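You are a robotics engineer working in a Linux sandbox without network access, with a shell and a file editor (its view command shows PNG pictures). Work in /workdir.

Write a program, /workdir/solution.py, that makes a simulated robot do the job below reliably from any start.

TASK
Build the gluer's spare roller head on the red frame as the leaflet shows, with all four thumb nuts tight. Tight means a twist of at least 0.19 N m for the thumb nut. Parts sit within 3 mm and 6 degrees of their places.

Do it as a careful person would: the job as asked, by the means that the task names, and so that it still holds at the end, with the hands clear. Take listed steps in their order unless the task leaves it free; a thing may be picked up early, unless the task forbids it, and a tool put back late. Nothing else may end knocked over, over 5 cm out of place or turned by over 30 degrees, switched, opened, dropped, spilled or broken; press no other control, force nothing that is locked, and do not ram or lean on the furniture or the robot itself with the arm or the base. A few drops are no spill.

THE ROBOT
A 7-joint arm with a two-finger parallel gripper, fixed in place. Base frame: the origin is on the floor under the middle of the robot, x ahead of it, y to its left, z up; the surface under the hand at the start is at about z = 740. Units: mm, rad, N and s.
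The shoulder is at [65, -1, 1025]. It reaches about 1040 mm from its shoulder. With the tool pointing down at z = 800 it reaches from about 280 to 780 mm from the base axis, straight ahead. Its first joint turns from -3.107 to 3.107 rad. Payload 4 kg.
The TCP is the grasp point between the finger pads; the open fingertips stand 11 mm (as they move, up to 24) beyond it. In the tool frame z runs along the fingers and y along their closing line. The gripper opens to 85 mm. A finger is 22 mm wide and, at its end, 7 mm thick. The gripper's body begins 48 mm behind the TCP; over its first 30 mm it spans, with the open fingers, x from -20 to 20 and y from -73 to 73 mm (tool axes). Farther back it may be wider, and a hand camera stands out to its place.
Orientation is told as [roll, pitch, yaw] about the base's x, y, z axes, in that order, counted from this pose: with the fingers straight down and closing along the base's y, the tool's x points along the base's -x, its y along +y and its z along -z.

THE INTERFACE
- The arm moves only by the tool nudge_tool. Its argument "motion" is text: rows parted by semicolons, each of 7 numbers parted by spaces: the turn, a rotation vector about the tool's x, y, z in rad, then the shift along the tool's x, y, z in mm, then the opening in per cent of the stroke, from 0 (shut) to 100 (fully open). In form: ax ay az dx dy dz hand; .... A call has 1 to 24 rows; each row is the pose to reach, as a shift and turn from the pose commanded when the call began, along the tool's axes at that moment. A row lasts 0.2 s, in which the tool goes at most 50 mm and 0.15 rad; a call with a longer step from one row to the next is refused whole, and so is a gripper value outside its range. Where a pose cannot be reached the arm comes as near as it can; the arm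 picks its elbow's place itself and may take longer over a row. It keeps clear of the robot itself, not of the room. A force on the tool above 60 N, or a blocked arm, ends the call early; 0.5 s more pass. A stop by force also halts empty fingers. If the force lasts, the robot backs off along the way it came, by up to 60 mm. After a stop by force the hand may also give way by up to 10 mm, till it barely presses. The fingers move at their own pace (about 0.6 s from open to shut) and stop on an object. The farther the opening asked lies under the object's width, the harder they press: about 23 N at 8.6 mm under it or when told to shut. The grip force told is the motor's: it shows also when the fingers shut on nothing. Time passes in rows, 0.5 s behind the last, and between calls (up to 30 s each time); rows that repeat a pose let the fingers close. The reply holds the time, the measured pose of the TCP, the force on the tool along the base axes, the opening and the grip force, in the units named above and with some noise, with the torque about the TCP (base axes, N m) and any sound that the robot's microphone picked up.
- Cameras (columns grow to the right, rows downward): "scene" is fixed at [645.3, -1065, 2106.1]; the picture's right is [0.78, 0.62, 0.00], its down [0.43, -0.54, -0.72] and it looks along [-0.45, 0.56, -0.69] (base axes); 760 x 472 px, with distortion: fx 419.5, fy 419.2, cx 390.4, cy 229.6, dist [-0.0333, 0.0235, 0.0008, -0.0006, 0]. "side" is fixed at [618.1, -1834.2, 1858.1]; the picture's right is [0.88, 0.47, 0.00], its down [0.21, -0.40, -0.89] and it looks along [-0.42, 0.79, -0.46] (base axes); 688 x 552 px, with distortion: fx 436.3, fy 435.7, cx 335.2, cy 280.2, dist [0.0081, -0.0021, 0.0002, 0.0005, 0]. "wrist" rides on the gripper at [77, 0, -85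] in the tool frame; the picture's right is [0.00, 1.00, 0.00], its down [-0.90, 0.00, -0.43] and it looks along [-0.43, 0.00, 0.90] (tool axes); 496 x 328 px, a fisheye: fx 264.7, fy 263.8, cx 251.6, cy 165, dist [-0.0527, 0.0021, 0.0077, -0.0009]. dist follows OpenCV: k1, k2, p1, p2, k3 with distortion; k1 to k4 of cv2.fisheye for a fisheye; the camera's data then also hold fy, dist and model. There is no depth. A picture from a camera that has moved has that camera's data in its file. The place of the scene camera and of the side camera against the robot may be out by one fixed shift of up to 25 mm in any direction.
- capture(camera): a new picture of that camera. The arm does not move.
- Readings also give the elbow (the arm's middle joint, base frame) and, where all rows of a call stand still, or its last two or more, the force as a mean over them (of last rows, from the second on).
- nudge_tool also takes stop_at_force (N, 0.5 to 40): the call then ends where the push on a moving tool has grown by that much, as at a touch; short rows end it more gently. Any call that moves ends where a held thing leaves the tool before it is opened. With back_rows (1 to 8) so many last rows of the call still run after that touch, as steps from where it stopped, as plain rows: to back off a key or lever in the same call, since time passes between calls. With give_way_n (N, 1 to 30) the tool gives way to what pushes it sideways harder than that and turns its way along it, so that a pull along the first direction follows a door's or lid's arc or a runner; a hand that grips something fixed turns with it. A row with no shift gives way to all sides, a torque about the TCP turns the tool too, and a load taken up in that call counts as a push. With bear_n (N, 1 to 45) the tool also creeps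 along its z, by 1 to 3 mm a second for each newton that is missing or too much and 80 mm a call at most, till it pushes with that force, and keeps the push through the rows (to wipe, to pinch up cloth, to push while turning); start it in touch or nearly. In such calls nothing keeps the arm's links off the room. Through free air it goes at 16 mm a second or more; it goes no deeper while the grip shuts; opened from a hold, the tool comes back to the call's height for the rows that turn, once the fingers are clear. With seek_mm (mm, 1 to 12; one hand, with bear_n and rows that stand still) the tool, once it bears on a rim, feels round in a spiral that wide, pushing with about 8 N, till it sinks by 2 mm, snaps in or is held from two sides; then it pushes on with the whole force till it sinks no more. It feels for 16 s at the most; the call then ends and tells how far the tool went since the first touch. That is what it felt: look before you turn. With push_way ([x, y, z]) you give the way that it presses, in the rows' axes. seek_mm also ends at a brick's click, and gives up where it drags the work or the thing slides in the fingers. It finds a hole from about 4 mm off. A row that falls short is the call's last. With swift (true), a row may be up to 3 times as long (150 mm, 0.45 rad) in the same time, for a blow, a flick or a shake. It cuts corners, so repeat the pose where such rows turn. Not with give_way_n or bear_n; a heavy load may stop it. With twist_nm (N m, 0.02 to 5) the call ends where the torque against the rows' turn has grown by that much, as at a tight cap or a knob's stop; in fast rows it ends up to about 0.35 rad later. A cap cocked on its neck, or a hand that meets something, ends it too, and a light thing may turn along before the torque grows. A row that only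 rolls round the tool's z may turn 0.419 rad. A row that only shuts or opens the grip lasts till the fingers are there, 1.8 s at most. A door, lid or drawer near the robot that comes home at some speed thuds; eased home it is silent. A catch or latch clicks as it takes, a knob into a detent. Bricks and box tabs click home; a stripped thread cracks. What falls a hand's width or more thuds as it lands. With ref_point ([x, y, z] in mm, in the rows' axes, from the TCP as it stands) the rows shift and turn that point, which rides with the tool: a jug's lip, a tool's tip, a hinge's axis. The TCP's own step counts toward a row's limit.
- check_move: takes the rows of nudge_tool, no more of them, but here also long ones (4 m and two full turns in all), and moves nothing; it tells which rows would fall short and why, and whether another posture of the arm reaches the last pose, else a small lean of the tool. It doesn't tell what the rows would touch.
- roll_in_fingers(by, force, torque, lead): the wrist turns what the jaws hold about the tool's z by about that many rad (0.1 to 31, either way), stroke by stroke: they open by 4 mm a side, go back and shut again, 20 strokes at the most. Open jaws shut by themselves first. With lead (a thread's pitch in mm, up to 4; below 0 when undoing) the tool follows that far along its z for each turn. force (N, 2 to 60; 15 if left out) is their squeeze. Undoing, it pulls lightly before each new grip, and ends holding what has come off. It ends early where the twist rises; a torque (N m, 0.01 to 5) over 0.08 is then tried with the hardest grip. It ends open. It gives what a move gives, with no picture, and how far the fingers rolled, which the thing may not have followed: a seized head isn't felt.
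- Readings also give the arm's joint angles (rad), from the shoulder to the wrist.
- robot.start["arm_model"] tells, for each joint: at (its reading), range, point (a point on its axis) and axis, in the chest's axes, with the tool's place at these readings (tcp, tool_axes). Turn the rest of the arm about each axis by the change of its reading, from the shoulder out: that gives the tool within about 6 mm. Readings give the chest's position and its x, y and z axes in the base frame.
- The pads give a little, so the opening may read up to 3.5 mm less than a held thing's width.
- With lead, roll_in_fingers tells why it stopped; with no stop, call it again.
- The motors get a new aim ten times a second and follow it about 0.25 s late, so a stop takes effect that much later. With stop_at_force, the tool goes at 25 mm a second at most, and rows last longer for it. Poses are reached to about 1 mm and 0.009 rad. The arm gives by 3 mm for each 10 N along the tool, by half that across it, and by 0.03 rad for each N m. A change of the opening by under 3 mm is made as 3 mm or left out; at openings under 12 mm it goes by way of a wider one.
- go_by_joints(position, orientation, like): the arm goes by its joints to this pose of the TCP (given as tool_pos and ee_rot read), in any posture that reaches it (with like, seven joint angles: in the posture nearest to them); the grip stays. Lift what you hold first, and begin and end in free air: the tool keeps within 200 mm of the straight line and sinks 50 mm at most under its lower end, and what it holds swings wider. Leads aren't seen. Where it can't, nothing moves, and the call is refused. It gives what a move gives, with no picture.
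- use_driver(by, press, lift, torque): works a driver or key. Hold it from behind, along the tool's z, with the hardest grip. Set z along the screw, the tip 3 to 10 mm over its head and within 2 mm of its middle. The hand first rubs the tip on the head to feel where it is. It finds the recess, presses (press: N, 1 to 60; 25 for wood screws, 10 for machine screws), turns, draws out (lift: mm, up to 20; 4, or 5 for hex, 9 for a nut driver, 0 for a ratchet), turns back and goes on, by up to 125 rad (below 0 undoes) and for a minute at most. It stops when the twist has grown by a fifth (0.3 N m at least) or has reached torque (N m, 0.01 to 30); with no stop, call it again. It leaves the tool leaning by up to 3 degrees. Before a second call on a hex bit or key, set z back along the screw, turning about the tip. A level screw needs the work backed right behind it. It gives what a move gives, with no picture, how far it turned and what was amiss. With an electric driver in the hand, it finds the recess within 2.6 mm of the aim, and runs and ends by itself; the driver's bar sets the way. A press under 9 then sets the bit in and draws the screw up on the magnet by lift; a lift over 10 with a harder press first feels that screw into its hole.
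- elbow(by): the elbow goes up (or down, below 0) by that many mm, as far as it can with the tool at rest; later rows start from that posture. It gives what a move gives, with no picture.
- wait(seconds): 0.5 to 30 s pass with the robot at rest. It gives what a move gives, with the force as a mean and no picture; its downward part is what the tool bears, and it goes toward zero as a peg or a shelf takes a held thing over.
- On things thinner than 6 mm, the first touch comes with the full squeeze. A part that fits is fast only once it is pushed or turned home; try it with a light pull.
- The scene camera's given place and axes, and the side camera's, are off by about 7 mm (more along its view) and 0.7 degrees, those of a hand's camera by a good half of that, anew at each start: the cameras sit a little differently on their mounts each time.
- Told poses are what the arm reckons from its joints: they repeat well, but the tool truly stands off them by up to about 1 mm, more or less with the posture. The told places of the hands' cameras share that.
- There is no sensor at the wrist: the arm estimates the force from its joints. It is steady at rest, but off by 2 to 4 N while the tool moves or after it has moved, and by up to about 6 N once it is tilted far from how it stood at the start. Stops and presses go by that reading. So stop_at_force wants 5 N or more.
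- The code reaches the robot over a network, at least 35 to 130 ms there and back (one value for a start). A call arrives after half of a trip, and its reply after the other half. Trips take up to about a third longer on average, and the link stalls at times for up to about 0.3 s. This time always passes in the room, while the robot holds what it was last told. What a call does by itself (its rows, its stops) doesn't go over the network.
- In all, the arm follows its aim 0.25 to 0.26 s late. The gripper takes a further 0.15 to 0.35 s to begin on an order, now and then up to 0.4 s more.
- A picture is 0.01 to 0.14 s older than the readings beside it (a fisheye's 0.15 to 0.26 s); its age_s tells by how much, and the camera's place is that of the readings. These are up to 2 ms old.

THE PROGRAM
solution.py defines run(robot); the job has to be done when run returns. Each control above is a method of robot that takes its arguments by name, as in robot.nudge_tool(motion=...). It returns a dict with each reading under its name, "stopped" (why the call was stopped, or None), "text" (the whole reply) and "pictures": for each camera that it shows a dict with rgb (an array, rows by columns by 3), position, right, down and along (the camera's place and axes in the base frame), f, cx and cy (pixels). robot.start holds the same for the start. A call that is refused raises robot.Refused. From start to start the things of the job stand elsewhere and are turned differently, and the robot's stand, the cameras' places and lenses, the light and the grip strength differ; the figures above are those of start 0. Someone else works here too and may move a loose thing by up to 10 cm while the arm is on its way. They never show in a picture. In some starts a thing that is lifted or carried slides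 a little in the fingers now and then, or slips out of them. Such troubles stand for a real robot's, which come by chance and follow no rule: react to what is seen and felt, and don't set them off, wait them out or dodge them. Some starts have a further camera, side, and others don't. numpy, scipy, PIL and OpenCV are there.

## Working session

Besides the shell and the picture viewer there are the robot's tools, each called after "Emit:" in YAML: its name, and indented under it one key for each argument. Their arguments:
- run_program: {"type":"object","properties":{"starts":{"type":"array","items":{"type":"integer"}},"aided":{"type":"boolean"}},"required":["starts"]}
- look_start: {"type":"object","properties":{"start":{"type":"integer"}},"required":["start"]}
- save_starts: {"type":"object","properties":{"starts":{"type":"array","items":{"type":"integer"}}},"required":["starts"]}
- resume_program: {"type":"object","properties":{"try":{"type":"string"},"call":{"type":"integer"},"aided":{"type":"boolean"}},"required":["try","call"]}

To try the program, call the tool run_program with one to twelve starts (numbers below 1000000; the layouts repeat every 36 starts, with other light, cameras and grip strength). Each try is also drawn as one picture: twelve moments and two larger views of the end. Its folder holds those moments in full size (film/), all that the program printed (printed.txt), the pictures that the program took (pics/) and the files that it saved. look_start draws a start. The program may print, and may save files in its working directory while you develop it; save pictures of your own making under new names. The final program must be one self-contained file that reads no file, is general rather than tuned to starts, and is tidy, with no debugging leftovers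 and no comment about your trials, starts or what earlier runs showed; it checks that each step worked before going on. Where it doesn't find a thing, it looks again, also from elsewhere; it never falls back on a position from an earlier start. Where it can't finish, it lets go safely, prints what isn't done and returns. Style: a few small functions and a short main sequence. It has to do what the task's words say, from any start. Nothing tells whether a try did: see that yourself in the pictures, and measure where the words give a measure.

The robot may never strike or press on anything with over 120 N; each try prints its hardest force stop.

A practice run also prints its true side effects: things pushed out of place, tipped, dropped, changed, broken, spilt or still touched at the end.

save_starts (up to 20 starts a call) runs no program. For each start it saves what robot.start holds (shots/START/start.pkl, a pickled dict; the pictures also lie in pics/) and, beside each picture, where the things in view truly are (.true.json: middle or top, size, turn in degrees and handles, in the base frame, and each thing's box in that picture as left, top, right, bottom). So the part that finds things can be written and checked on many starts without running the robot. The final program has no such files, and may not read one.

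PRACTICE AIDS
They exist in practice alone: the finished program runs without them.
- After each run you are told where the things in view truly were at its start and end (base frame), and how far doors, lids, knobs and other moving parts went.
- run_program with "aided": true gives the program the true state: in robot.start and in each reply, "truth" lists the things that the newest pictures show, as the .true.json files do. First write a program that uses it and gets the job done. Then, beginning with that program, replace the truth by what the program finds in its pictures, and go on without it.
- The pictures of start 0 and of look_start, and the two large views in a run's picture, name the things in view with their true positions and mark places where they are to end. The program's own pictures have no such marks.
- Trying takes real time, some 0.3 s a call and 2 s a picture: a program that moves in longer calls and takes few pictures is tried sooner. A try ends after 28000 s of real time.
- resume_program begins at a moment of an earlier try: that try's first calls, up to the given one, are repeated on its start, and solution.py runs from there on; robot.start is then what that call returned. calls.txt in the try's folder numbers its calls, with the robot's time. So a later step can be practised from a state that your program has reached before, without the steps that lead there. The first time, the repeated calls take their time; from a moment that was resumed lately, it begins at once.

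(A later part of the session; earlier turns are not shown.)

```bash
cd /workdir && cat src/1_model.py src/4_arm.py
```

```text
"""Builds the gluer's spare roller head on the red frame, in the order of the leaflet.

Models of the parts are fitted to the hand camera's pictures. Lengths are in mm, angles in rad,
and a pose is a 4 x 4 matrix in the base frame.
"""
from dataclasses import dataclass
from functools import lru_cache
from itertools import product

import cv2
import numpy as np
from numpy.linalg import inv, norm
from scipy.ndimage import maximum_filter
from scipy.spatial.transform import Rotation

X, Y, Z = np.eye(3)
TABLE, BOARD = 740.0, 749.0
STUD_TOP = 166.0  # above the frame's foot
THREAD = 6.5      # how far above its seat a nut's thread takes
SHOULDER = np.array([60.0, 0.0, 1025.0])


class Trouble(Exception):
    """A step did not work out."""


# ---------------------------------------------------------------- geometry

def pose(place=(0, 0, 0), turn=(0, 0, 0)):
    result = np.eye(4)
    result[:3, :3] = cv2.Rodrigues(np.array(turn, float))[0]
    result[:3, 3] = place
    return result


def put_at(T, place):
    return pose(place - T[:3, 3]) @ T


def apply(T, points):
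    return np.asarray(points, float) @ T[:3, :3].T + T[:3, 3]


def turn_of(T):
    return Rotation.from_matrix(T[:3, :3]).as_rotvec()


def levelled(T, middle):
    """The pose, turned about a point of its own so that its steepest axis stands plumb."""
    axis, pivot = T[:3, abs(T[2, :3]).argmax()], pose(apply(T, middle))
    return pivot @ pose(turn=np.cross(axis * np.sign(axis[2]), Z)) @ inv(pivot) @ T


def angle(a, b):
    return np.arctan2(norm(np.cross(a, b)), np.dot(a, b))


def wrap(a):
    return (a + np.pi) % (2 * np.pi) - np.pi


def around(count):
    return np.arange(count) * 2 * np.pi / count


def spaced(low, high, step):
    """The middles of equal pieces, about a step long, from low to high."""
    count = max(1, round((high - low) / step))
    return low + (np.arange(count) + 0.5) * (high - low) / count


def lattice(*axes):
    return np.stack(np.meshgrid(*axes, indexing='ij'), -1).reshape(-1, len(axes)).astype(float)


def mirrored(box, *axes):
    boxes = [tuple(box)]
    for axis in axes:
        boxes += [tuple(-v if i // 2 == axis else v for i, v in enumerate(b)) for b in boxes]
    return boxes


def on_rod(rod, height, heading, scale=1.0):
    axis, u, v, radius = rod[:4]
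    rows = np.broadcast_arrays(height, u + scale * radius * np.cos(heading), v + scale * radius * np.sin(heading))
    return np.array([rows[(i - axis) % 3].ravel() for i in range(3)]).T


class Shape:
    """Boxes (x0, x1, y0, y1, z0, z1), and rods and holes (axis, u, v, radius, from, to)."""

    def __init__(self, boxes=(), rods=(), holes=(), step=1.5, grain=1.4):
        corners = np.array(boxes, float).reshape(-1, 3, 2)
        self.low, self.high, self.rods, self.step = corners.min(2), corners.max(2), rods, step
        edges = [*self.box_edges(), *self.rims([*rods, *holes])]
        self.edges, self.tangents = (np.vstack(part) for part in zip(*edges))
        self.skin = np.vstack(list(self.faces(grain)))
        self.pieces = [lattice(*box) for box in corners]
        self.pieces += [on_rod(rod, np.array(rod[4:])[:, None], around(16)) for rod in rods]
        self.middle = (self.skin.min(0) + self.skin.max(0)) / 2
        self.size = np.ptp(self.skin, axis=0)

    def box_edges(self):
        for (low, high), axis in product(zip(self.low, self.high), range(3)):
            points = lattice(*[spaced(low[i], high[i], self.step) if i == axis else (low[i], high[i])
                               for i in range(3)])
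            along, u, v = np.roll(np.eye(3), -axis, 0)
            filled = sum(self.contains(points + 0.1 * (i * u + j * v)) for i, j in product((1, -1), repeat=2))
            points = points[filled % 2 == 1]
            yield points, np.tile(along, (len(points), 1))

    def rims(self, rods):
        for rod in rods:
            heading = around(max(12, round(2 * np.pi * rod[3] / self.step)))
            for height in rod[4:]:
                yield on_rod(rod, height, heading), on_rod((rod[0], 0, 0, 1), 0, heading + np.pi / 2)

    def faces(self, grain):
        def span(low, high):
            return np.linspace(low, high, int((high - low) / grain) + 2)
        for (low, high), axis in product(zip(self.low, self.high), range(3)):
            yield lattice(*[(low[i], high[i]) if i == axis else span(low[i], high[i]) for i in range(3)])
        for rod in self.rods:
            heading = around(int(2 * np.pi * rod[3] / grain) + 4)
            yield on_rod(rod, span(*rod[4:])[:, None], heading)
            for height in rod[4:]:
                yield on_rod(rod, height, heading, span(0, rod[3])[:, None] / rod[3])

    def contains(self, points, margin=0.0):
        inside = ((points[:, None] > self.low - margin) & (points[:, None] < self.high + margin)).all(2).any(1)
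        for axis, u, v, radius, low, high in self.rods:
            h, a, b = np.roll(points, -axis, 1).T
            inside |= (np.hypot(a - u, b - v) < radius + margin) & (h > low - margin) & (h < high + margin)
        return inside

    def hides(self, eye, points, shrink=0.15):
        """For each point: does the shape lie between it and the eye?"""
        starts = np.float32(points.T)
        rays = np.float32(eye)[:, None] - starts + np.float32(1e-4)
        a, b = ((np.float32(side.T)[:, :, None] - starts[:, None]) / rays[:, None]
                for side in (self.low + shrink, self.high - shrink))
        hidden = (np.minimum(a, b).max(0, initial=0) < np.maximum(a, b).min(0, initial=1)).any(0)
        for axis, u, v, radius, low, high in self.rods:
            order = [axis, (axis + 1) % 3, (axis + 2) % 3]
            (h, p, q), (dh, dp, dq) = starts[order] - [[0], [u], [v]], rays[order]
            square = dp * dp + dq * dq
            nearest = -(p * dp + q * dq) / square
            half = np.sqrt(np.maximum(nearest ** 2 - (p * p + q * q - (radius - shrink) ** 2) / square, 0))
            a, b = (low + shrink - h) / dh, (high - shrink - h) / dh
            hidden |= (np.maximum(np.maximum(nearest - half, 0), np.minimum(a, b))
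                       < np.minimum(np.minimum(nearest + half, 1), np.maximum(a, b)))
        return hidden

    def outline(self, eye, most):
        """Points and tangents of the edges that an eye sees, and the length that each stands for."""
        points, tangents = [self.edges], [self.tangents]
        for rod in self.rods:
            u, v = eye[(rod[0] + 1) % 3] - rod[1], eye[(rod[0] + 2) % 3] - rod[2]
            grazing = np.arctan2(v, u) + np.array([[1], [-1]]) * np.arccos(min(1, rod[3] / np.hypot(u, v)))
            points.append(on_rod(rod, spaced(*rod[4:], self.step), grazing))
            tangents.append(0 * points[-1] + (X, Y, Z)[rod[0]])
        points, tangents = np.vstack(points), np.vstack(tangents)
        share = min(1, most / len(points))
        chosen = np.flatnonzero(np.arange(len(points)) * 0.618034 % 1 < share)
        chosen = chosen[~self.hides(eye, points[chosen])]
        return points[chosen], tangents[chosen], self.step / share


# ---------------------------------------------------------------- the gripper and the parts

def fingertip(width):
    """How far the fingertips stand beyond the TCP."""
    return np.sqrt(57.5 ** 2 - (width / 2 - 5.5) ** 2) - 33


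@lru_cache
def gripper(width):
    tip, half = fingertip(width), width / 2
    finger = [(-11, 11, half, half + 7.2, tip - 38, tip), (-13.5, 13.5, half + 5, half + 15, tip - 38, tip - 5.5),
              (-20, 20, max(half - 5, 9), half + 25, -66, tip - 38), (-14, 14, half + 9, 63 + width / 7, -100, tip - 48)]
    body = [(-12.5, 12.5, -45, 45, -100, -48), (66, 95, -13, 13, -125, -84), (30, 95, -20, 20, -125, -103),
            (0, 82, -48, 48, -168, -145)]
    return Shape([box for link in finger for box in mirrored(link, 1)] + body,
                 [(2, 0, 0, 39, -146, -98), (2, 0, 0, 47, -230, -146)], step=50, grain=3)


@lru_cache
def fingers(width):
    """What of the gripper can stand in the camera's way."""
    tip, half = fingertip(width), width / 2
    return Shape(mirrored((-12, 12, half - 0.5, half + 8.5, tip - 38, tip + 1), 1)
                 + mirrored((-10, 10, half, half + 16, tip - 38, tip - 5), 1)
                 + mirrored((-21, 21, half - 1, half + 38, -100, tip - 37), 1)
                 + [(-21, 21, -45, 45, -100, -47)], step=50, grain=5)


def bearing_block(height, notch):
    return Shape([(-10.4, 10.4, -14.5, 14.5, 0, notch)] + mirrored((6.6, 10.4, 14.5, 20.5, 0, height), 0, 1)
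                 + mirrored((-10.4, 10.4, 6.4, 14.5, notch, height - 2), 1)
                 + mirrored((-10.4, 10.4, 7.9, 14.5, height - 2, height), 1))


def roller(radius):
    ends = [(6, 55, 100), (6, -100, -55), (8.5, 71, 74), (8.5, -74, -71)]
    return Shape(rods=[(0, 0, 0, *rod) for rod in [(radius, -55, 55), *ends]], step=2)


def uprights(radius, low, high, xs, ys):
    return [(2, x, y, radius, low, high) for x, y in product(xs, ys)]


# Hue (degrees), saturation and brightness ranges, in pictures balanced on the boards' wood.
COLOURS = dict(
    red=(-12, 12, 0.42, 1, 0.15, 9), mat=(68, 150, 0.11, 0.33, 0.15, 9), wood=(28, 41, 0.33, 0.61, 0.4, 9),
    brass=(32, 70, 0.63, 1, 0.2, 9), glare=(0, 90, 0, 1, 4, 9), green=(100, 140, 0.36, 1, 0.15, 9),
    teal=(145, 185, 0.3, 1, 0.15, 9), blue=(185, 235, 0.25, 1, 0.3, 9), black=(-60, 65, 0, 0.3, 0, 0.46),
    grey=(-60, 68, 0, 0.3, 0.36, 9), pale=(-60, 300, 0, 0.09, 0.2, 9), olive=(36, 50, 0.25, 0.63, 0.2, 0.72))


@dataclass(eq=False)
class Pinch:
    """A way to hold a part."""
    axis: int            # the part's axis along which the fingers close
    width: float
    middle: tuple        # the point between the pads
    depths: tuple        # how far the fingertips may reach past it, the best first
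    cost: float = 0.0
    sense: int = 1       # -1: the fingers spread inside the part


@dataclass(eq=False)
class Kind:
    name: str
    shape: Shape
    colours: tuple
    seats: tuple = ()          # where such parts belong, in the frame's axes
    entry: float = 0.0         # the height in the frame at which its guides take it
    pinches: tuple = ()
    slide: float = 0.0         # how far it may be left to slide down its guides
    round_about: int = None    # the axis about which any turn leaves it the same
    same_turned: tuple = (2,)  # the axes about which half a turn leaves it the same

    @property
    def large(self):
        return self.shape.size.max() > 60


def towers(z, ys=(0,)):
    return tuple((x, y, z) for x, y in product((85.2, -85.2), ys))


def block_pinches(height, depths):
    return Pinch(0, 20.8, (0, 0, height), depths), Pinch(1, 41, (0, 0, height), (7, 3, -2), 0.5)


FRAME = Kind('frame', Shape(
    [(-115, 115, -80, 80, 0, 12.5)]
    + mirrored((79.3, 91, 15.1, 35, 12.5, 139.5), 0, 1) + mirrored((79.3, 91, 17.6, 35, 139.5, 142.5), 0, 1)
    + mirrored((79.3, 91, -15.1, 15.1, 12.5, 40), 0)
    + mirrored((-50, 50, 41.6, 72, 65, 71), 1) + mirrored((39.5, 49.5, 52, 70, 12.5, 65), 0, 1)
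    + mirrored((67, 70, -14.5, 14.5, 12.5, 20.4), 0) + mirrored((37, 53, 30.1, 33.1, 12.5, 20.4), 0, 1),
    uprights(3, 142.5, 166, (85.2, -85.2), (26, -26))
    + uprights(2.5, 71, 80.4, (32, -32), (-63.2,)) + uprights(2.5, 71, 80.4, (20, -20), (63.2,)),
    step=2), ('red',), same_turned=())
TROUGH = Kind('glue trough', Shape(
    [(-65.6, 65.6, -28.6, 28.6, 0.8, 2.3)] + mirrored((-65.6, 65.6, 26.6, 28.6, 2.3, 27), 1)
    + mirrored((63.6, 65.6, -26.6, 26.6, 2.3, 27), 0),
    step=2), ('grey', 'pale'), ((0, 0, 13.7),), 21,
    (Pinch(1, 24, (0, 0, 15), (3,), sense=-1), Pinch(1, 58, (0, 0, 22), (8, 4)),
     *(Pinch(1, 2, (0, y, 20), (10, 5), 0.3) for y in (28, -28)),
     *(Pinch(0, 2, (x, 0, 15), (8, 3), 0.6) for x in (65, -65))))
SHORT = Kind('short bearing block', bearing_block(22, 7), ('brass', 'glare'), towers(40), 142.5,
             block_pinches(14, (5, 2, -1)), slide=28)
RIBBED = Kind('ribbed glue roller', roller(23.4), ('olive',), ((0, 0, 53),), 71,
              (Pinch(1, 46.8, (0, 0, 0), (7,)),), slide=20, round_about=0)
COMB = Kind('stripper comb', Shape(
    [(-55, 55, -5, 25, 0, 3), (-55, 55, 21, 25, 3, 15)]
    + [(x - 3.75, x + 3.75, -25, -5, 0, 3) for x in range(-45, 46, 15)],
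    holes=uprights(3.4, 0, 3, (20, -20), (12,)), step=2), ('teal',), ((0, 51.2, 71),), 80.4,
    tuple(Pinch(1, 4, (x, 23, 10), (5, 2, -1), abs(x) / 60) for x in (0, 36, -36)), slide=3, same_turned=())
PLATE = Kind('feed plate', Shape(
    [(-55, 55, -25, 25, 0, 2.8)] + mirrored((51.3, 55, -21.7, 21.7, 2.8, 14.2), 0),
    holes=uprights(3.5, 0, 2.8, (32, -32), (-12,)), step=2), ('brass', 'glare'), ((0, -51.2, 71),), 80.4,
    (*(Pinch(0, 4, (x, y, 10), (5, 2, -1), abs(y) / 30) for x in (53, -53) for y in (0, -7)),
     *(Pinch(1, 44, (x, 0, 9), (4, 1), 0.8) for x in (51, -51))), slide=3, same_turned=())
TALL = Kind('tall bearing block', bearing_block(48, 32), ('grey', 'pale'), towers(62), 142.5,
            block_pinches(30, (7, 2, -4)))
CHROME = Kind('chrome roller', roller(18), ('grey', 'pale'), ((0, 0, 100),), 119,
              (Pinch(1, 36, (0, 0, 0), (8,)),), slide=2, round_about=0)
KEEPER = Kind('keeper block', Shape(
    [(-10.4, 10.4, -14.5, 14.5, 0, 14)] + mirrored((6.6, 10.4, 14.5, 20.5, 0, 14), 0, 1),
    [(2, 0, 0, 3.4, 14, 20)]), ('black', 'pale'), towers(110), 142.5, block_pinches(8, (5, 2, -1)))
BUFFER = Kind('green buffer', Shape(rods=[(2, 0, 0, 10, 0, 18)], holes=[(2, 0, 0, 3.8, 0, 18)]), ('green',),
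              towers(124), 130, (Pinch(0, 20, (0, 0, 9), (5, 2, -2)),), round_about=2, same_turned=(0,))
BAR = Kind('bridge bar', Shape([(-9, 9, -37, 37, 0, 10)], holes=uprights(3.7, 0, 10, (0,), (26, -26))), ('blue',),
           towers(142.5), 166, (Pinch(0, 18, (0, 0, 5), (4, 1)), Pinch(1, 74, (0, 0, 5), (3, 0), 1)),
           same_turned=(0, 1, 2))
NUT = Kind('thumb nut', Shape(rods=[(2, 0, 0, 12.1, 5, 15), (2, 0, 0, 6, 0, 5)], holes=[(2, 0, 0, 2.6, 0, 15)]),
           ('brass', 'glare'), towers(152.5, (26, -26)), 166, (Pinch(0, 24.2, (0, 0, 10), (5, 2, -1)),),
           round_about=2, same_turned=())
LEAFLET = (TROUGH, SHORT, RIBBED, COMB, PLATE, TALL, CHROME, KEEPER, BUFFER, BAR, NUT)


# ---------------------------------------------------------------- the arm

UPPER_ARM, FOREARM, HAND = 420.8, 314.4, 309.5
LONGEST, SHORTEST = 729, 255  # from the shoulder to the wrist
DOWN = pose(turn=Y * np.pi)
OPEN = 85
SCATTER = np.diag([0.3] * 3 + [0.0025] * 3) ** 2  # of the poses at which the arm rests, about its aim


def posture(tools):
    """For tool poses, with the elbow up: the wrist's distance from the shoulder, its bend and its roll."""
    across, along = tools[..., :3, 1], tools[..., :3, 2]
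    wrist = tools[..., :3, 3] - HAND * along - SHOULDER
    length, level = norm(wrist, axis=-1), norm(wrist[..., :2], axis=-1)
    corner = np.arccos(((length ** 2 + FOREARM ** 2 - UPPER_ARM ** 2) / (2 * length * FOREARM)).clip(-1, 1))
    pitch = (np.arctan2(wrist[..., 2], level) - corner)[..., None]
    outward = wrist * (1, 1, 0) / level[..., None]
    hinge = np.cross(np.cos(pitch) * outward + np.sin(pitch) * Z, along)
    bend = (hinge * np.cross(Z, outward)).sum(-1)
    return length, bend, np.arctan2((np.cross(hinge, across) * along).sum(-1), -(hinge * across).sum(-1))


def strain(tools):
    """How awkward tool poses are for the arm: infinite where it cannot take them."""
    length, bend, roll = posture(tools)
    lean = np.arccos((-tools[..., 2, 2]).clip(-1, 1))
    possible = (length < LONGEST) & (length > SHORTEST) & (bend > 0.06) & (abs(roll) < 2.92) & (lean < 1.25)
    return np.where(possible, lean ** 2 + 0.03 * abs(roll) + (length - 705).clip(0) / 100 + (0.3 - bend).clip(0), np.inf)


def bearings(tool):
    """A tool pose as the wrist's azimuth and radius, the TCP's height, two leans and a twist."""
    wrist = tool[:3, 3] - HAND * tool[:3, 2] - SHOULDER
    azimuth = np.arctan2(wrist[1], wrist[0])
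    tool = pose(turn=-Z * azimuth) @ tool
    axis = np.cross(-Z, tool[:3, 2])
    lean = axis / (norm(axis) + 1e-12) * angle(-Z, tool[:3, 2])
    level, roll = pose(turn=-lean) @ tool, posture(pose(turn=Z * azimuth) @ tool)[2]
    twist = roll + wrap(np.arctan2(level[1, 0], level[0, 0]) - roll)
    return np.array([azimuth, norm(wrist[:2]), tool[2, 3], *lean[:2], twist])


def orientation(azimuth, lean, twist):
    return pose(turn=Z * azimuth) @ pose(turn=(*lean, 0)) @ pose(turn=Z * (twist + np.pi)) @ DOWN


def tool_at(azimuth, radius, height, *turns):
    """The tool pose for such bearings, drawn in as far as the arm's reach requires."""
    tool = orientation(azimuth, turns[:2], turns[2])
    rise = height - HAND * tool[2, 2] - SHOULDER[2]
    radius = min(radius, np.sqrt((LONGEST + 1) ** 2 - rise ** 2))
    return put_at(tool, SHOULDER + (radius * np.cos(azimuth), radius * np.sin(azimuth), rise) + HAND * tool[:3, 2])


def between(a, b, share):
    step = inv(a) @ b
    return a @ pose(step[:3, 3] * share, turn_of(step) * share)


def paced(way, speed):
    """Poses one row apart along way(0..1), starting and ending gently."""
    steps = [inv(way(t)) @ way(t + 0.1) for t in np.arange(10) / 10]
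    rows = 10 * max(max(norm(step[:3, 3]) / speed, norm(turn_of(step)) / 0.13) for step in steps)
    ramp = np.minimum(np.arange(1, np.ceil(rows) + 4), 3)
    pace = np.minimum(ramp, ramp[::-1]) if rows > 1 else np.ones(1)
    return [way(t) for t in np.cumsum(pace) / pace.sum()]


class Arm:
    """The robot: `tool` is the measured pose, `aim` the commanded one, from which the rows of a move count."""

    def __init__(self, robot):
        self.robot, self.opening = robot, OPEN
        self.mount, self.gains = np.eye(4), None
        self.read(robot.start)

    def read(self, reply):
        self.reply, self.width = reply, min(max(reply['gripper_width'], 0), OPEN)
        self.tool = pose(reply['tool_pos'], Rotation.from_euler('xyz', reply['ee_rot']).as_rotvec()) @ DOWN
        self.aim, self.doubt = self.tool, SCATTER
        return reply

    def reckon(self, aim, doubt, step):
        """Carries the aim through a move and refines it by the reading, as a Kalman filter does."""
        miss, back = inv(aim @ step) @ self.tool, inv(step)
        miss, carry = np.r_[miss[:3, 3], turn_of(miss)], np.kron(np.eye(2), back[:3, :3])
        carry[:3, 3:] = np.cross(back[:3, 3], back[:3, :3].T).T
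        doubt = carry @ doubt @ carry.T + SCATTER / 100
        weight = inv(doubt + SCATTER)
        if DEBUG: DEBUG('reckon', miss, miss @ weight @ miss, norm((aim @ step - aim)[:2, 3]), np.diag(doubt) ** 0.5)
        if miss @ weight @ miss < 22:
            gain = doubt @ weight * (norm((aim @ step - aim)[:2, 3]) > 5)
            self.aim, self.doubt = aim @ step @ pose(*np.split(gain @ miss, 2)), doubt - gain @ doubt

    def call(self, control, **arguments):
        try:
            return self.read(getattr(self.robot, control)(**arguments))
        except self.robot.Refused as refusal:
            raise Trouble(f'the robot refused a move ({refusal})') from None

    def follow(self, tools, **options):
        """Runs through the poses; tells whether it did so without being stopped."""
        for first in range(0, len(tools), 24):
            aim, doubt = self.aim, self.doubt
            steps = inv(aim) @ np.array(tools[first:first + 24])
            rows = (np.r_[turn_of(step), step[:3, 3], self.opening / OPEN * 100] for step in steps)
            motion = '; '.join(' '.join(f'{value:.4f}' for value in row) for row in rows)
            if self.call('nudge_tool', motion=motion, **options)['stopped']:
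                return False
            self.reckon(aim, doubt, steps[-1])
        return True

    def glide(self, goal, speed=20, **options):
        """Goes straight to a pose, at `speed` mm a row."""
        start = self.aim
        return self.follow(paced(lambda share: between(start, goal, share), speed), **options)

    def feel(self, goal, speed, force=7):
        """Goes straight to a pose unless something stops it; tells how far it fell short."""
        left = norm((self.tool - goal)[:3, 3])
        while not self.glide(goal, speed, stop_at_force=force):
            before, left = left, norm((self.tool - goal)[:3, 3])
            if left < 1.5 or left > before - 2:
                break
            self.glide(between(self.aim, goal, -3 / left))
        return norm((self.tool - goal)[:3, 3])

    def settle(self, goal):
        """Goes to a pose as exactly as it can. The arm leaves out tiny steps, so each try comes in from above."""
        self.glide(goal)
        for _ in range(4):
            if norm((self.tool - goal)[:2, 3]) > 0.35:
                self.follow([pose(Z * 3) @ goal, goal])
        if DEBUG: DEBUG('settled', (self.tool - goal)[:3, 3], np.degrees(turn_of(inv(goal) @ self.tool)), np.diag(self.doubt)[0] ** 0.5)

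    def grip(self, opening):
        self.opening = min(opening, OPEN)
        self.follow([self.aim] * 4)

    def travel(self, goal, relief, opening=OPEN, load=None):
        """Goes up, across and down to a pose, clear of the relief; `load` is what it carries."""
        body = np.vstack([gripper(round(self.width)).skin[::5], gripper(round(opening)).skin[::5] if load is None else load])
        for _ in range(3 if load is None else 1):
            a, b = bearings(self.aim), bearings(goal)
            b[0] = a[0] + wrap(b[0] - a[0])
            up, over = a.copy(), b.copy()
            for _ in range(2):
                level = max(step[2] + 20 - relief.gap(apply(tool_at(*step), body)) for step in np.linspace(up, over, 30))
                up[2], over[2] = max(up[2], level), max(over[2], level)
            rise, cross, sink = (paced(lambda share: tool_at(*(p + share * (q - p))), 40)
                                 for p, q in ((a, up), (up, over), (over, b)))
            if up[2] == a[2] or self.follow(rise):
                self.opening = opening if load is None else self.opening
                if self.follow(cross + sink) and norm((self.tool - goal)[:3, 3]) < 15:
                    return self.glide(goal)
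            if DEBUG: DEBUG('travel', self.reply['text'])
        raise Trouble('the arm did not get where it should')

    def photograph(self):
        self.follow([self.aim])
        picture = self.robot.capture(camera='wrist')['pictures']['wrist']
        if self.gains is None:
            self.gains = white_balance(picture)
        return View(picture, self.width, self.gains, self.mount)


class Relief:
    """The height of the bench and the things on it, each grown sideways by a margin."""

    def __init__(self, bench, margin, but=None):
        self.corner = bench.corner
        heights = cv2.resize(np.float32(bench.ground), (EXTENT, EXTENT), interpolation=cv2.INTER_NEAREST)
        for shape, T in bench.things(but):
            skin = apply(T, shape.skin)
            np.maximum.at(heights, self.cells(skin), np.float32(skin[:, 2]))
        if margin < 0:
            self.heights = cv2.erode(cv2.dilate(heights, disc(1)), disc(1 - margin))
        else:
            self.heights = cv2.dilate(heights, disc(margin) if margin < 6 else np.ones((2 * margin,) * 2, np.uint8))

    def cells(self, points):
        return tuple((points[:, 1::-1] - self.corner[::-1]).astype(int).clip(0, EXTENT - 1).T)

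    def gap(self, points):
        """How far the points stay above it."""
        return (points[:, 2] - self.heights[self.cells(points)]).min()
```

```bash
cd /workdir && cat src/7_work.py
```

```text
# ---------------------------------------------------------------- handling the parts

STEADY = np.array([2, 0.8, 0.02, 1e-4, 1e-4, 1e-4])  # how sure a held part's pose is, in the tool's axes
SLID = np.array([5, 0.8, 5, 0.01, 0.3, 0.003])
PROBES = ((1, 0), (-1, 0), (0, 1), (0, -1), (2, 0), (-2, 0), (1, 1), (-1, 1), (-1, -1), (1, -1),
          (0, 2), (0, -2), (3, 0), (-3, 0))
TWIST = 0.3  # N m, with a margin over the 0.19 that counts as tight


class Grip:
    """A part in the fingers, from taking it to letting it go."""

    def __init__(self, arm, bench, part, hold):
        self.arm, self.bench, self.part, self.pinch = arm, bench, part, hold.grasp.pinch
        self.name, self.held = part.kind.name, inv(hold.grasp.tool)  # the part's pose in the tool's axes
        self.in_sight = True

    def holds(self):
        width = self.pinch.width
        if self.pinch.sense < 0:  # spread fingers bend, so their opening tells nothing
            return self.arm.opening > width and self.in_sight
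        return self.arm.opening == 0 and width - min(4, width / 2) < self.arm.width < width + 3.5

    def check(self):
        if not self.holds():
            self.bench.parts.remove(self.part)
            raise Trouble(f'the {self.name} is not in the fingers')

    def take(self, hold):
        arm = self.arm
        arm.travel(hold.tool @ pose(-Z * APPROACH), Relief(self.bench, 25), hold.opening)
        short = arm.feel(hold.tool, 3)
        if short < 4:
            arm.glide(hold.tool @ pose(-Z * (short + 0.5) * (short > 1.5)))
            miss = inv(arm.tool) @ hold.tool
            self.held = pose(miss[:3, 3] * (1, 0, 1), turn_of(miss) * Y) @ self.held
            arm.grip(0 if self.pinch.sense > 0 else self.pinch.width + 6)
        if DEBUG: DEBUG('grip', short, arm.width, arm.reply['gripper_force'])
        if not self.holds():
            self.bench.failed.append(hold.tool)
            self.let_go(hold)
            raise Trouble(f'the fingers got no grip on the {self.name}')
        stuck = arm.feel(pose(Z * 30) @ arm.aim, 6, 18) > 15
        self.check()
        if stuck:
            self.let_go(hold)
            raise Trouble(f'the {self.name} is stuck')

    def let_go(self, hold):
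        self.part.pose = self.arm.tool @ self.held if self.holds() else self.part.pose
        self.arm.grip(hold.opening)
        self.arm.feel(self.arm.aim @ pose(-Z * APPROACH), 8, 15)

    def carry(self, tool):
        try:
            self.arm.travel(tool, Relief(self.bench, 25, self.part), load=apply(self.held, self.part.kind.shape.edges))
        finally:
            self.part.pose = self.arm.tool @ self.held
            self.check()

    def look(self):
        """Takes a picture and finds in it how the part sits in the fingers."""
        view, kind = self.arm.photograph(), self.part.kind
        pads = view.tool @ pose(Z * (fingertip(self.pinch.width) - 5))
        poses = [pads @ pose(turn=Y * swing) @ inv(pads) @ view.tool @ self.held for swing in np.arange(-8, 9) * 0.08]
        shifts = lattice(np.arange(-14, 15), (0,), np.arange(-3, 13)) * 1.5 @ view.tool[:3, :3].T
        steady = judge(kind, fit(kind.shape, view.tool @ self.held, [view], STEADY, axes=view.tool), [view])
        slid = best_of(kind, [fit(kind.shape, T, [view], SLID, axes=view.tool)
                              for T in [steady.pose, *search(kind, [view], poses, shifts)]], [view])
        apart = norm(apply(slid.pose, kind.shape.edges) - apply(steady.pose, kind.shape.edges), axis=1).max()
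        best = slid if slid.worth > steady.worth + (0.06 if apart > 3 else 0.15) * steady.length else steady
        self.part.pose, self.in_sight = best.pose, best.edges > 0.35
        if DEBUG: DEBUG('hand', self.part, view, self.held, steady, slid)
        self.check()
        self.held = inv(view.tool) @ self.part.pose
        return view

    def headroom(self, T, allowed):
        """How far above a pose the part has to stay, for the gripper to clear the things around it."""
        tool = T @ inv(self.held)
        rise = -Relief(self.bench, -1, self.part).gap(apply(tool, sweep(self.pinch.width, self.pinch.width)))
        if DEBUG: DEBUG('headroom', rise) if rise > 0 else None
        if strain(tool) == np.inf or rise > allowed:
            raise Trouble(f'the {self.name} has shifted too far in the fingers')
        return max(rise, 0)

    def put_down(self, hold):
        self.carry(pose(Z * 25) @ hold.tool)
        self.look()
        self.arm.feel(pose(Z * self.headroom(hold.pose, 5)) @ hold.pose @ inv(self.held), 2, 6)
        self.let_go(hold)

    def put_back(self, hold):
        """Sets the part down where it was taken or, failing that, where it is."""
        try:
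            self.carry(pose(Z * 40) @ hold.tool)
        finally:
            if self.holds():
                self.arm.feel(pose(Z * (hold.tool - self.arm.aim)[2, 3]) @ self.arm.aim, 2, 6)
                self.let_go(hold)

    def insert(self, hold, seat):
        """Brings the part over its guides, aims it by sight and lowers it."""
        arm, bench, kind = self.arm, self.bench, self.part.kind
        place = inv(bench.frame) @ hold.pose
        rise = apply(place, kind.shape.middle)[2] - kind.shape.middle[2] - seat[2]
        high, low = STUD_TOP + 6 - apply(place, kind.shape.edges)[:, 2].min(), max(kind.entry + 4 - seat[2] - rise, 3)

        def tool(height):
            return bench.frame @ pose(Z * height) @ place @ inv(self.held)
        self.carry(tool(high))
        try:
            for height in (high, low, low):
                for _ in range(3):
                    arm.feel(tool(height), 10, 10)
                    if not bench.follow_frame([self.look()]):
                        raise Trouble('the frame is not where it was')
                    lowest = self.headroom(bench.frame @ place, max(kind.slide - rise, 2))
                    if height > low or norm((arm.tool - tool(height))[:3, 3]) < 2:
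                        break
                arm.glide(tool(height))
                if height == low:
                    arm.settle(tool(low))
                    if self.lower(tool(lowest)):
                        return
            raise Trouble(f'the {self.name} does not go into its place')
        except Trouble:
            if self.holds() and arm.feel(pose(Z * (tool(high) - arm.aim)[2, 3]) @ arm.aim, 5, 15) > 8:
                self.let_go(hold)
            raise

    def lower(self, goal):
        """Lowers the part, slowly where its guides take it and at the end, and feels for the way where it catches."""
        arm = self.arm
        for _ in range(3):
            inside = (arm.tool - goal)[2, 3] - 10
            for level, speed in [(inside, 1), (4, 4)] * int(inside > 6) + [(0, 1)]:
                if arm.feel(pose(Z * level) @ goal, speed, 6) > 2:
                    break
            if DEBUG: DEBUG('lowered', (arm.tool - goal)[2, 3], self.part.pose[2, 3] - (goal @ self.held)[2, 3])
            self.check()
            if (arm.tool - goal)[2, 3] < (9 if self.part.kind is TROUGH else 3):  # the trough is rubbed in afterwards
                return True
            aim = self.way_in(goal)
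            if aim is None:
                arm.glide(pose(Z * (arm.tool - goal)[2, 3]) @ goal)
                return (arm.tool - goal)[2, 3] < 5
            goal = aim
        return False

    def way_in(self, goal):
        """Tries a little to each side of where the part has caught: the goal shifted to where it sinks, or None."""
        arm, across = self.arm, goal[:3, 1] * (1, 1, 0)
        for sideways, inward in PROBES:
            aim, caught = pose(sideways * np.cross(across, Z) + inward * across) @ goal, (arm.tool - goal)[2, 3]
            arm.follow([pose(Z * 3.5) @ arm.aim, pose(Z * (caught + 3.5)) @ aim, pose(Z * (caught + 1.5)) @ aim])
            arm.feel(pose(Z * (caught - 4.5)) @ aim, 0.7, 9)
            if DEBUG: DEBUG('probe', sideways, inward, caught, (arm.tool - goal)[2, 3], arm.reply['wrist_force'])
            self.check()
            if (arm.tool - goal)[2, 3] < caught - 2.5:
                return aim
        return None


def roll(arm, by, **options):
    """Rolls the nut in the fingers until something ends that; tells how far, and what ended it."""
    turned = 0
    while turned < abs(by):
        reply = arm.call('roll_in_fingers', by=31 * np.sign(by), lead=np.sign(by), force=15, **options)
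        turned += max(abs(reply['fingers rolled']), 5)
        if DEBUG: DEBUG('roll', reply['text'].split('fingers rolled')[-1], arm.tool[2, 3], reply['joint angles'][6])
        if reply['stopped']:
            break
    return turned, reply['stopped'] or ''


def tighten(arm, bench, seat):
    """Screws down the nut that sits on a stud between the fingers; one that binds early or never is undone again."""
    arm.grip(NUT.pinches[0].width + 10)
    yaw = np.arctan2(arm.tool[1, 1], arm.tool[0, 1]) - np.pi / 2
    arm.glide(pose(apply(bench.frame, seat + Z * (THREAD + 6 + fingertip(24))), Z * yaw) @ DOWN)
    turned, end = roll(arm, 70, torque=TWIST)
    if turned > 28 and 'torque asked for' in end:
        return True
    roll(arm, -55)
    return False


def seat_error(bench, part, seat):
    """How far a part stands from a seat and how far it is turned from it."""
    kind, T = part.kind, bench.frame @ pose(seat)
    turns = (turn_of(inv(T @ alias) @ part.pose) * (np.arange(3) != kind.round_about) for alias in aliases(kind))
    return part.middle - apply(T, kind.shape.middle), min(map(norm, turns))


def is_seated(bench, part, seat):
    shift, turn = seat_error(bench, part, seat)
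    if DEBUG: DEBUG('check', bench, part, shift, turn)
    return norm(shift[:2]) < 2.4 and -4 < shift[2] < 2.4 and turn < 0.09


def find_at_seat(bench, part, seat, views):
    """Finds the pose of a part that should be at a seat; tells whether the views show it."""
    kind, others, T = part.kind, bench.things(part), bench.frame @ pose(seat)
    raised = [T @ pose(Z * 4, tilt) for tilt in (0 * X, 0.1 * X, -0.1 * X, 0.05 * Y, -0.05 * Y)]
    fits = [fit(kind.shape, guess, views, FREE, others, (6, 4, 3, 2, 1.5, 1.5)) for guess in (T, part.pose, *raised)]
    best = level_if_likely(kind, best_of(kind, fits, views, others), views, others)
    part.pose = best.pose
    if DEBUG: DEBUG('found', part, best, views)
    return best.edges > 0.3


def rub_in(arm, bench, part, seat):
    """Presses the fingertips on the trough's floor and rubs it to and fro, so that it drops between its lugs."""
    floor = pose(Z * (2.3 + fingertip(0)))
    home = min((bench.frame @ pose(seat, Z * side * np.pi / 2) @ floor @ DOWN for side in (1, -1)), key=strain)
    start = put_at(home, (part.pose @ floor)[:3, 3])
    arm.travel(pose(Z * 45) @ start, Relief(bench, 25), 0)
    if arm.feel(pose(Z * 10) @ start, 6) < 3 and arm.feel(pose(-Z * 6) @ start, 1, 6) > 2:
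        if DEBUG: DEBUG('touch', (arm.tool - home)[2, 3])
        for stroke in ((0, 0), (4, 0), (-4, 0), (0, 4), (0, -4), (3, 3), (-3, -3), (3, -3), (-3, 3), (0, 0)):
            arm.glide(pose(Z * (arm.aim - home)[2, 3]) @ home @ pose((*stroke, 0)), 2, bear_n=8)
            if DEBUG: DEBUG('rub', stroke, (inv(home) @ arm.tool)[:3, 3], arm.reply['wrist_force'], arm.reply['stopped'])
    arm.feel(pose(Z * 45) @ arm.aim, 8, 15)


def confirm(arm, bench, part, seat):
    """Tells whether a part that was left at a seat sits in it."""
    if part.kind is TROUGH:
        rub_in(arm, bench, part, seat)
    views = look_at(arm, bench, apply(bench.frame, seat + part.kind.shape.middle), 200, 0.4, 2, part)
    return bench.follow_frame(views) and find_at_seat(bench, part, seat, views) and is_seated(bench, part, seat)


def inspect(arm, bench, part):
    """Finds a loose part's pose from close by."""
    views, before = [], Part(part.kind, part.pose)
    for least in (0.5, 0.38):
        views += look_at(arm, bench, part.middle, 230 if part.kind.large else 175, 0.5, 3, part, views)
        merit = bench.pinpoint(part, views) if views else 0
        if DEBUG: DEBUG('inspect', part, merit, views)
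        if merit > least:
            return
        if merit < 0.2:
            break
    bench.parts.remove(part)
    bench.mistaken.append(before)
    part.pose = before.pose
    raise Trouble(f'the {part.kind.name} is not where it was')


def square_up(bench, part, seat):
    """A part that has caught in its guides is taken as it went in: square to the frame."""
    shift, turn = seat_error(bench, part, seat)
    if norm(shift[:2]) < 4 and turn < 0.15:
        part.pose = bench.frame @ pose(seat + Z * shift[2])


def deliver(arm, bench, part, start, end, seat):
    """Carries a part to a seat or, without one, to another place on the bench; tells whether it is seated."""
    grip = Grip(arm, bench, part, start)
    try:
        grip.take(start)
        if not seat:
            return grip.put_down(end)
        grip.insert(end, seat)
    except Trouble:
        if grip.holds():
            grip.put_back(start)
        raise
    if part.kind is NUT:
        part.pose = arm.tool @ grip.held
        tight, end.opening = tighten(arm, bench, seat), NUT.pinches[0].width + 10
        grip.let_go(end)
        return tight
    grip.let_go(end)
    return confirm(arm, bench, part, seat)


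def move(arm, bench, part, seat=None):
    """One go at a loose part: builds it in, or puts it down where it is easier to take or out of the way."""
    inspect(arm, bench, part)
    shift, turn = seat_error(bench, part, seat) if seat and part.kind is not NUT else (np.inf, np.inf)
    if not (norm(shift) < 20 and turn < 0.3 and confirm(arm, bench, part, seat)):
        if seat:
            square_up(bench, part, seat)
        way = plan(bench, part, seat)
        if not way:
            return False
        start, end, final = way
        if DEBUG: DEBUG('plan', part, start, end, final)
        if not deliver(arm, bench, part, start, end, final and seat):
            return True
    part.pose, part.seat = bench.frame @ pose(seat), seat
    if DEBUG: DEBUG('built', bench)
    return True


def gap_between(one, other):
    a, b = (apply(part.pose, part.kind.shape.edges[::5]) for part in (one, other))
    return norm(a[:, None] - b, axis=2).min()


def build_in(arm, bench, kind, seat):
    """Keeps at one seat until a part sits in it."""
    spot, trouble, setbacks = bench.frame[:3, 3], f'no {kind.name} is to be seen', 0
    for _ in range(16):
        loose = [part for part in bench.parts if part.seat is None]
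        ours = sorted((part for part in loose if part.kind is kind), key=lambda part: norm(part.middle - apply(bench.frame, seat)))
        if setbacks == 4:
            break
        if not ours:
            look_again(arm, bench, kind, spot)
            setbacks += 1
            continue
        try:
            for part in ours:
                if move(arm, bench, part, seat):
                    break
            else:
                trouble = f'there is no way to take hold of the {kind.name}'
                gaps = {other: gap_between(ours[0], other) for other in loose if other is not ours[0]}
                setbacks += not any(move(arm, bench, other) for other in sorted(gaps, key=gaps.get) if gaps[other] < 45)
        except Trouble as error:
            if DEBUG: DEBUG('TROUBLE', str(error))
            trouble, spot = error, part.middle
            look_again(arm, bench, kind, spot)
        if any(part.seat == seat and part.kind is kind for part in bench.parts):
            return
    raise Trouble(trouble)


# ---------------------------------------------------------------- the frame

REACH = 688  # from the shoulder, for a tool that points straight down


def farthest(frame, seats):
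    return norm((apply(frame, seats) - SHOULDER)[:, :2], axis=1).max()


def slide_frame(arm, bench, goal, height, yaw, width):
    """Pinches one of the frame's towers at this height, slides the frame to a pose and finds it anew."""
    grips = [pose(place, Z * (yaw + half)) @ DOWN for place in towers(height + fingertip(width)) for half in (0, np.pi)]
    grip = min(grips, key=lambda grip: strain(pose(Z * 45) @ bench.frame @ grip) + strain(goal @ grip))
    arm.travel(pose(Z * 45) @ bench.frame @ grip, Relief(bench, 25), width + 12)
    if arm.feel(bench.frame @ grip, 4) < 3:
        arm.grip(0)
        if abs(arm.width - width) < 3:
            arm.glide(goal @ grip, 4, stop_at_force=40)
            if DEBUG: DEBUG('slid', arm.reply['wrist_force'], arm.reply['stopped'], arm.width)
            bench.shift_frame(standing(arm.tool @ inv(grip)))
        arm.grip(width + 12)
    arm.feel(pose(Z * 45) @ arm.tool, 8, 15)
    if not bench.follow_frame(look_at_frame(arm, bench)):
        raise Trouble('the frame is not where it should be')
    if DEBUG: DEBUG('frame now', (bench.frame - goal)[:3, 3], np.degrees(turn_of(inv(goal) @ bench.frame)[2]), farthest(bench.frame, NUT.seats))


def nearer(bench, seats):
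    """A pose for the frame that has the seats within reach, and free mat on the way there."""
    taken = (bench.ground > TABLE) + 3.0 * bench.footprint(bench.loose(), 6) + 0.3 * (bench.area == 0)

    def effort(goal):
        corners = np.vstack([apply(T, lattice((-117, 117), (-82, 82), (0,))) for T in (bench.frame, goal)])
        swept = filled(taken, [cv2.convexHull(np.float32((corners[:, :2] - bench.corner) / CELL - 0.5))])
        return norm((goal - bench.frame)[:3, 3]) + (swept * taken).sum()
    goals = [pose(shift) @ bench.frame for shift in lattice(*[np.arange(-150, 151, 6)] * 2, (0,))]
    return min((goal for goal in goals if 10 < REACH - farthest(goal, seats) < 22), key=effort)


def bring_within_reach(arm, bench, seats):
    """Slides the frame nearer if the seats are too far off; tells whether it did."""
    for tries in range(3):
        if farthest(bench.frame, seats) < REACH:
            return tries > 0
        bench.bare |= bench.footprint(bench.things()[:1], 6) > 0
        slide_frame(arm, bench, nearer(bench, seats), 122, 0, 70)
    return True


def put_frame_back(arm, bench, home):
    for _ in range(3):
        away = inv(home) @ bench.frame
        if norm(away[:3, 3]) < 30 and norm(turn_of(away)) < 0.3:
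            return
        slide_frame(arm, bench, home, 144.5, np.pi / 2, 18)
    raise Trouble('the frame is not back in its place')


def look_over(arm, bench):
    """A last look at the parts that are still in plain sight."""
    views = look_at_frame(arm, bench)
    bench.follow_frame(views)
    for part in [part for part in bench.parts if part.kind in (COMB, PLATE, BAR, NUT)]:
        others = bench.things(part)
        seen = judge(part.kind, fit(part.kind.shape, part.pose, views, (0.2, 0.2, 0.2, 1e-4, 1e-4, 1e-4), others), views, others)
        if DEBUG: DEBUG('last', part.kind.name, seen.edges, seen.length, (seen.pose - part.pose)[:3, 3])
        if seen.length > 200 and seen.edges < 0.2:
            raise Trouble(f'the {part.kind.name} is no longer in its place')


def run(robot):
    arm, steps, home = Arm(robot), [(kind, seat) for kind in LEAFLET for seat in kind.seats], None
    try:
        bench = survey(arm)
        if DEBUG: DEBUG('state', bench)
        while steps:
            frame = bench.frame
            if steps[0][0] in (TROUGH, SHORT) and bring_within_reach(arm, bench, TROUGH.seats if steps[0][0] is TROUGH else NUT.seats):
                home = frame if home is None else home
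            build_in(arm, bench, *steps[0])
            del steps[0]
        if home is not None:
            put_frame_back(arm, bench, home)
        look_over(arm, bench)
        print('The roller head is built and its four nuts are tight.')
    except Trouble as trouble:
        print(f'Stopped: {trouble}. Not built in:', ', '.join(kind.name for kind, _ in steps) or 'nothing')
```

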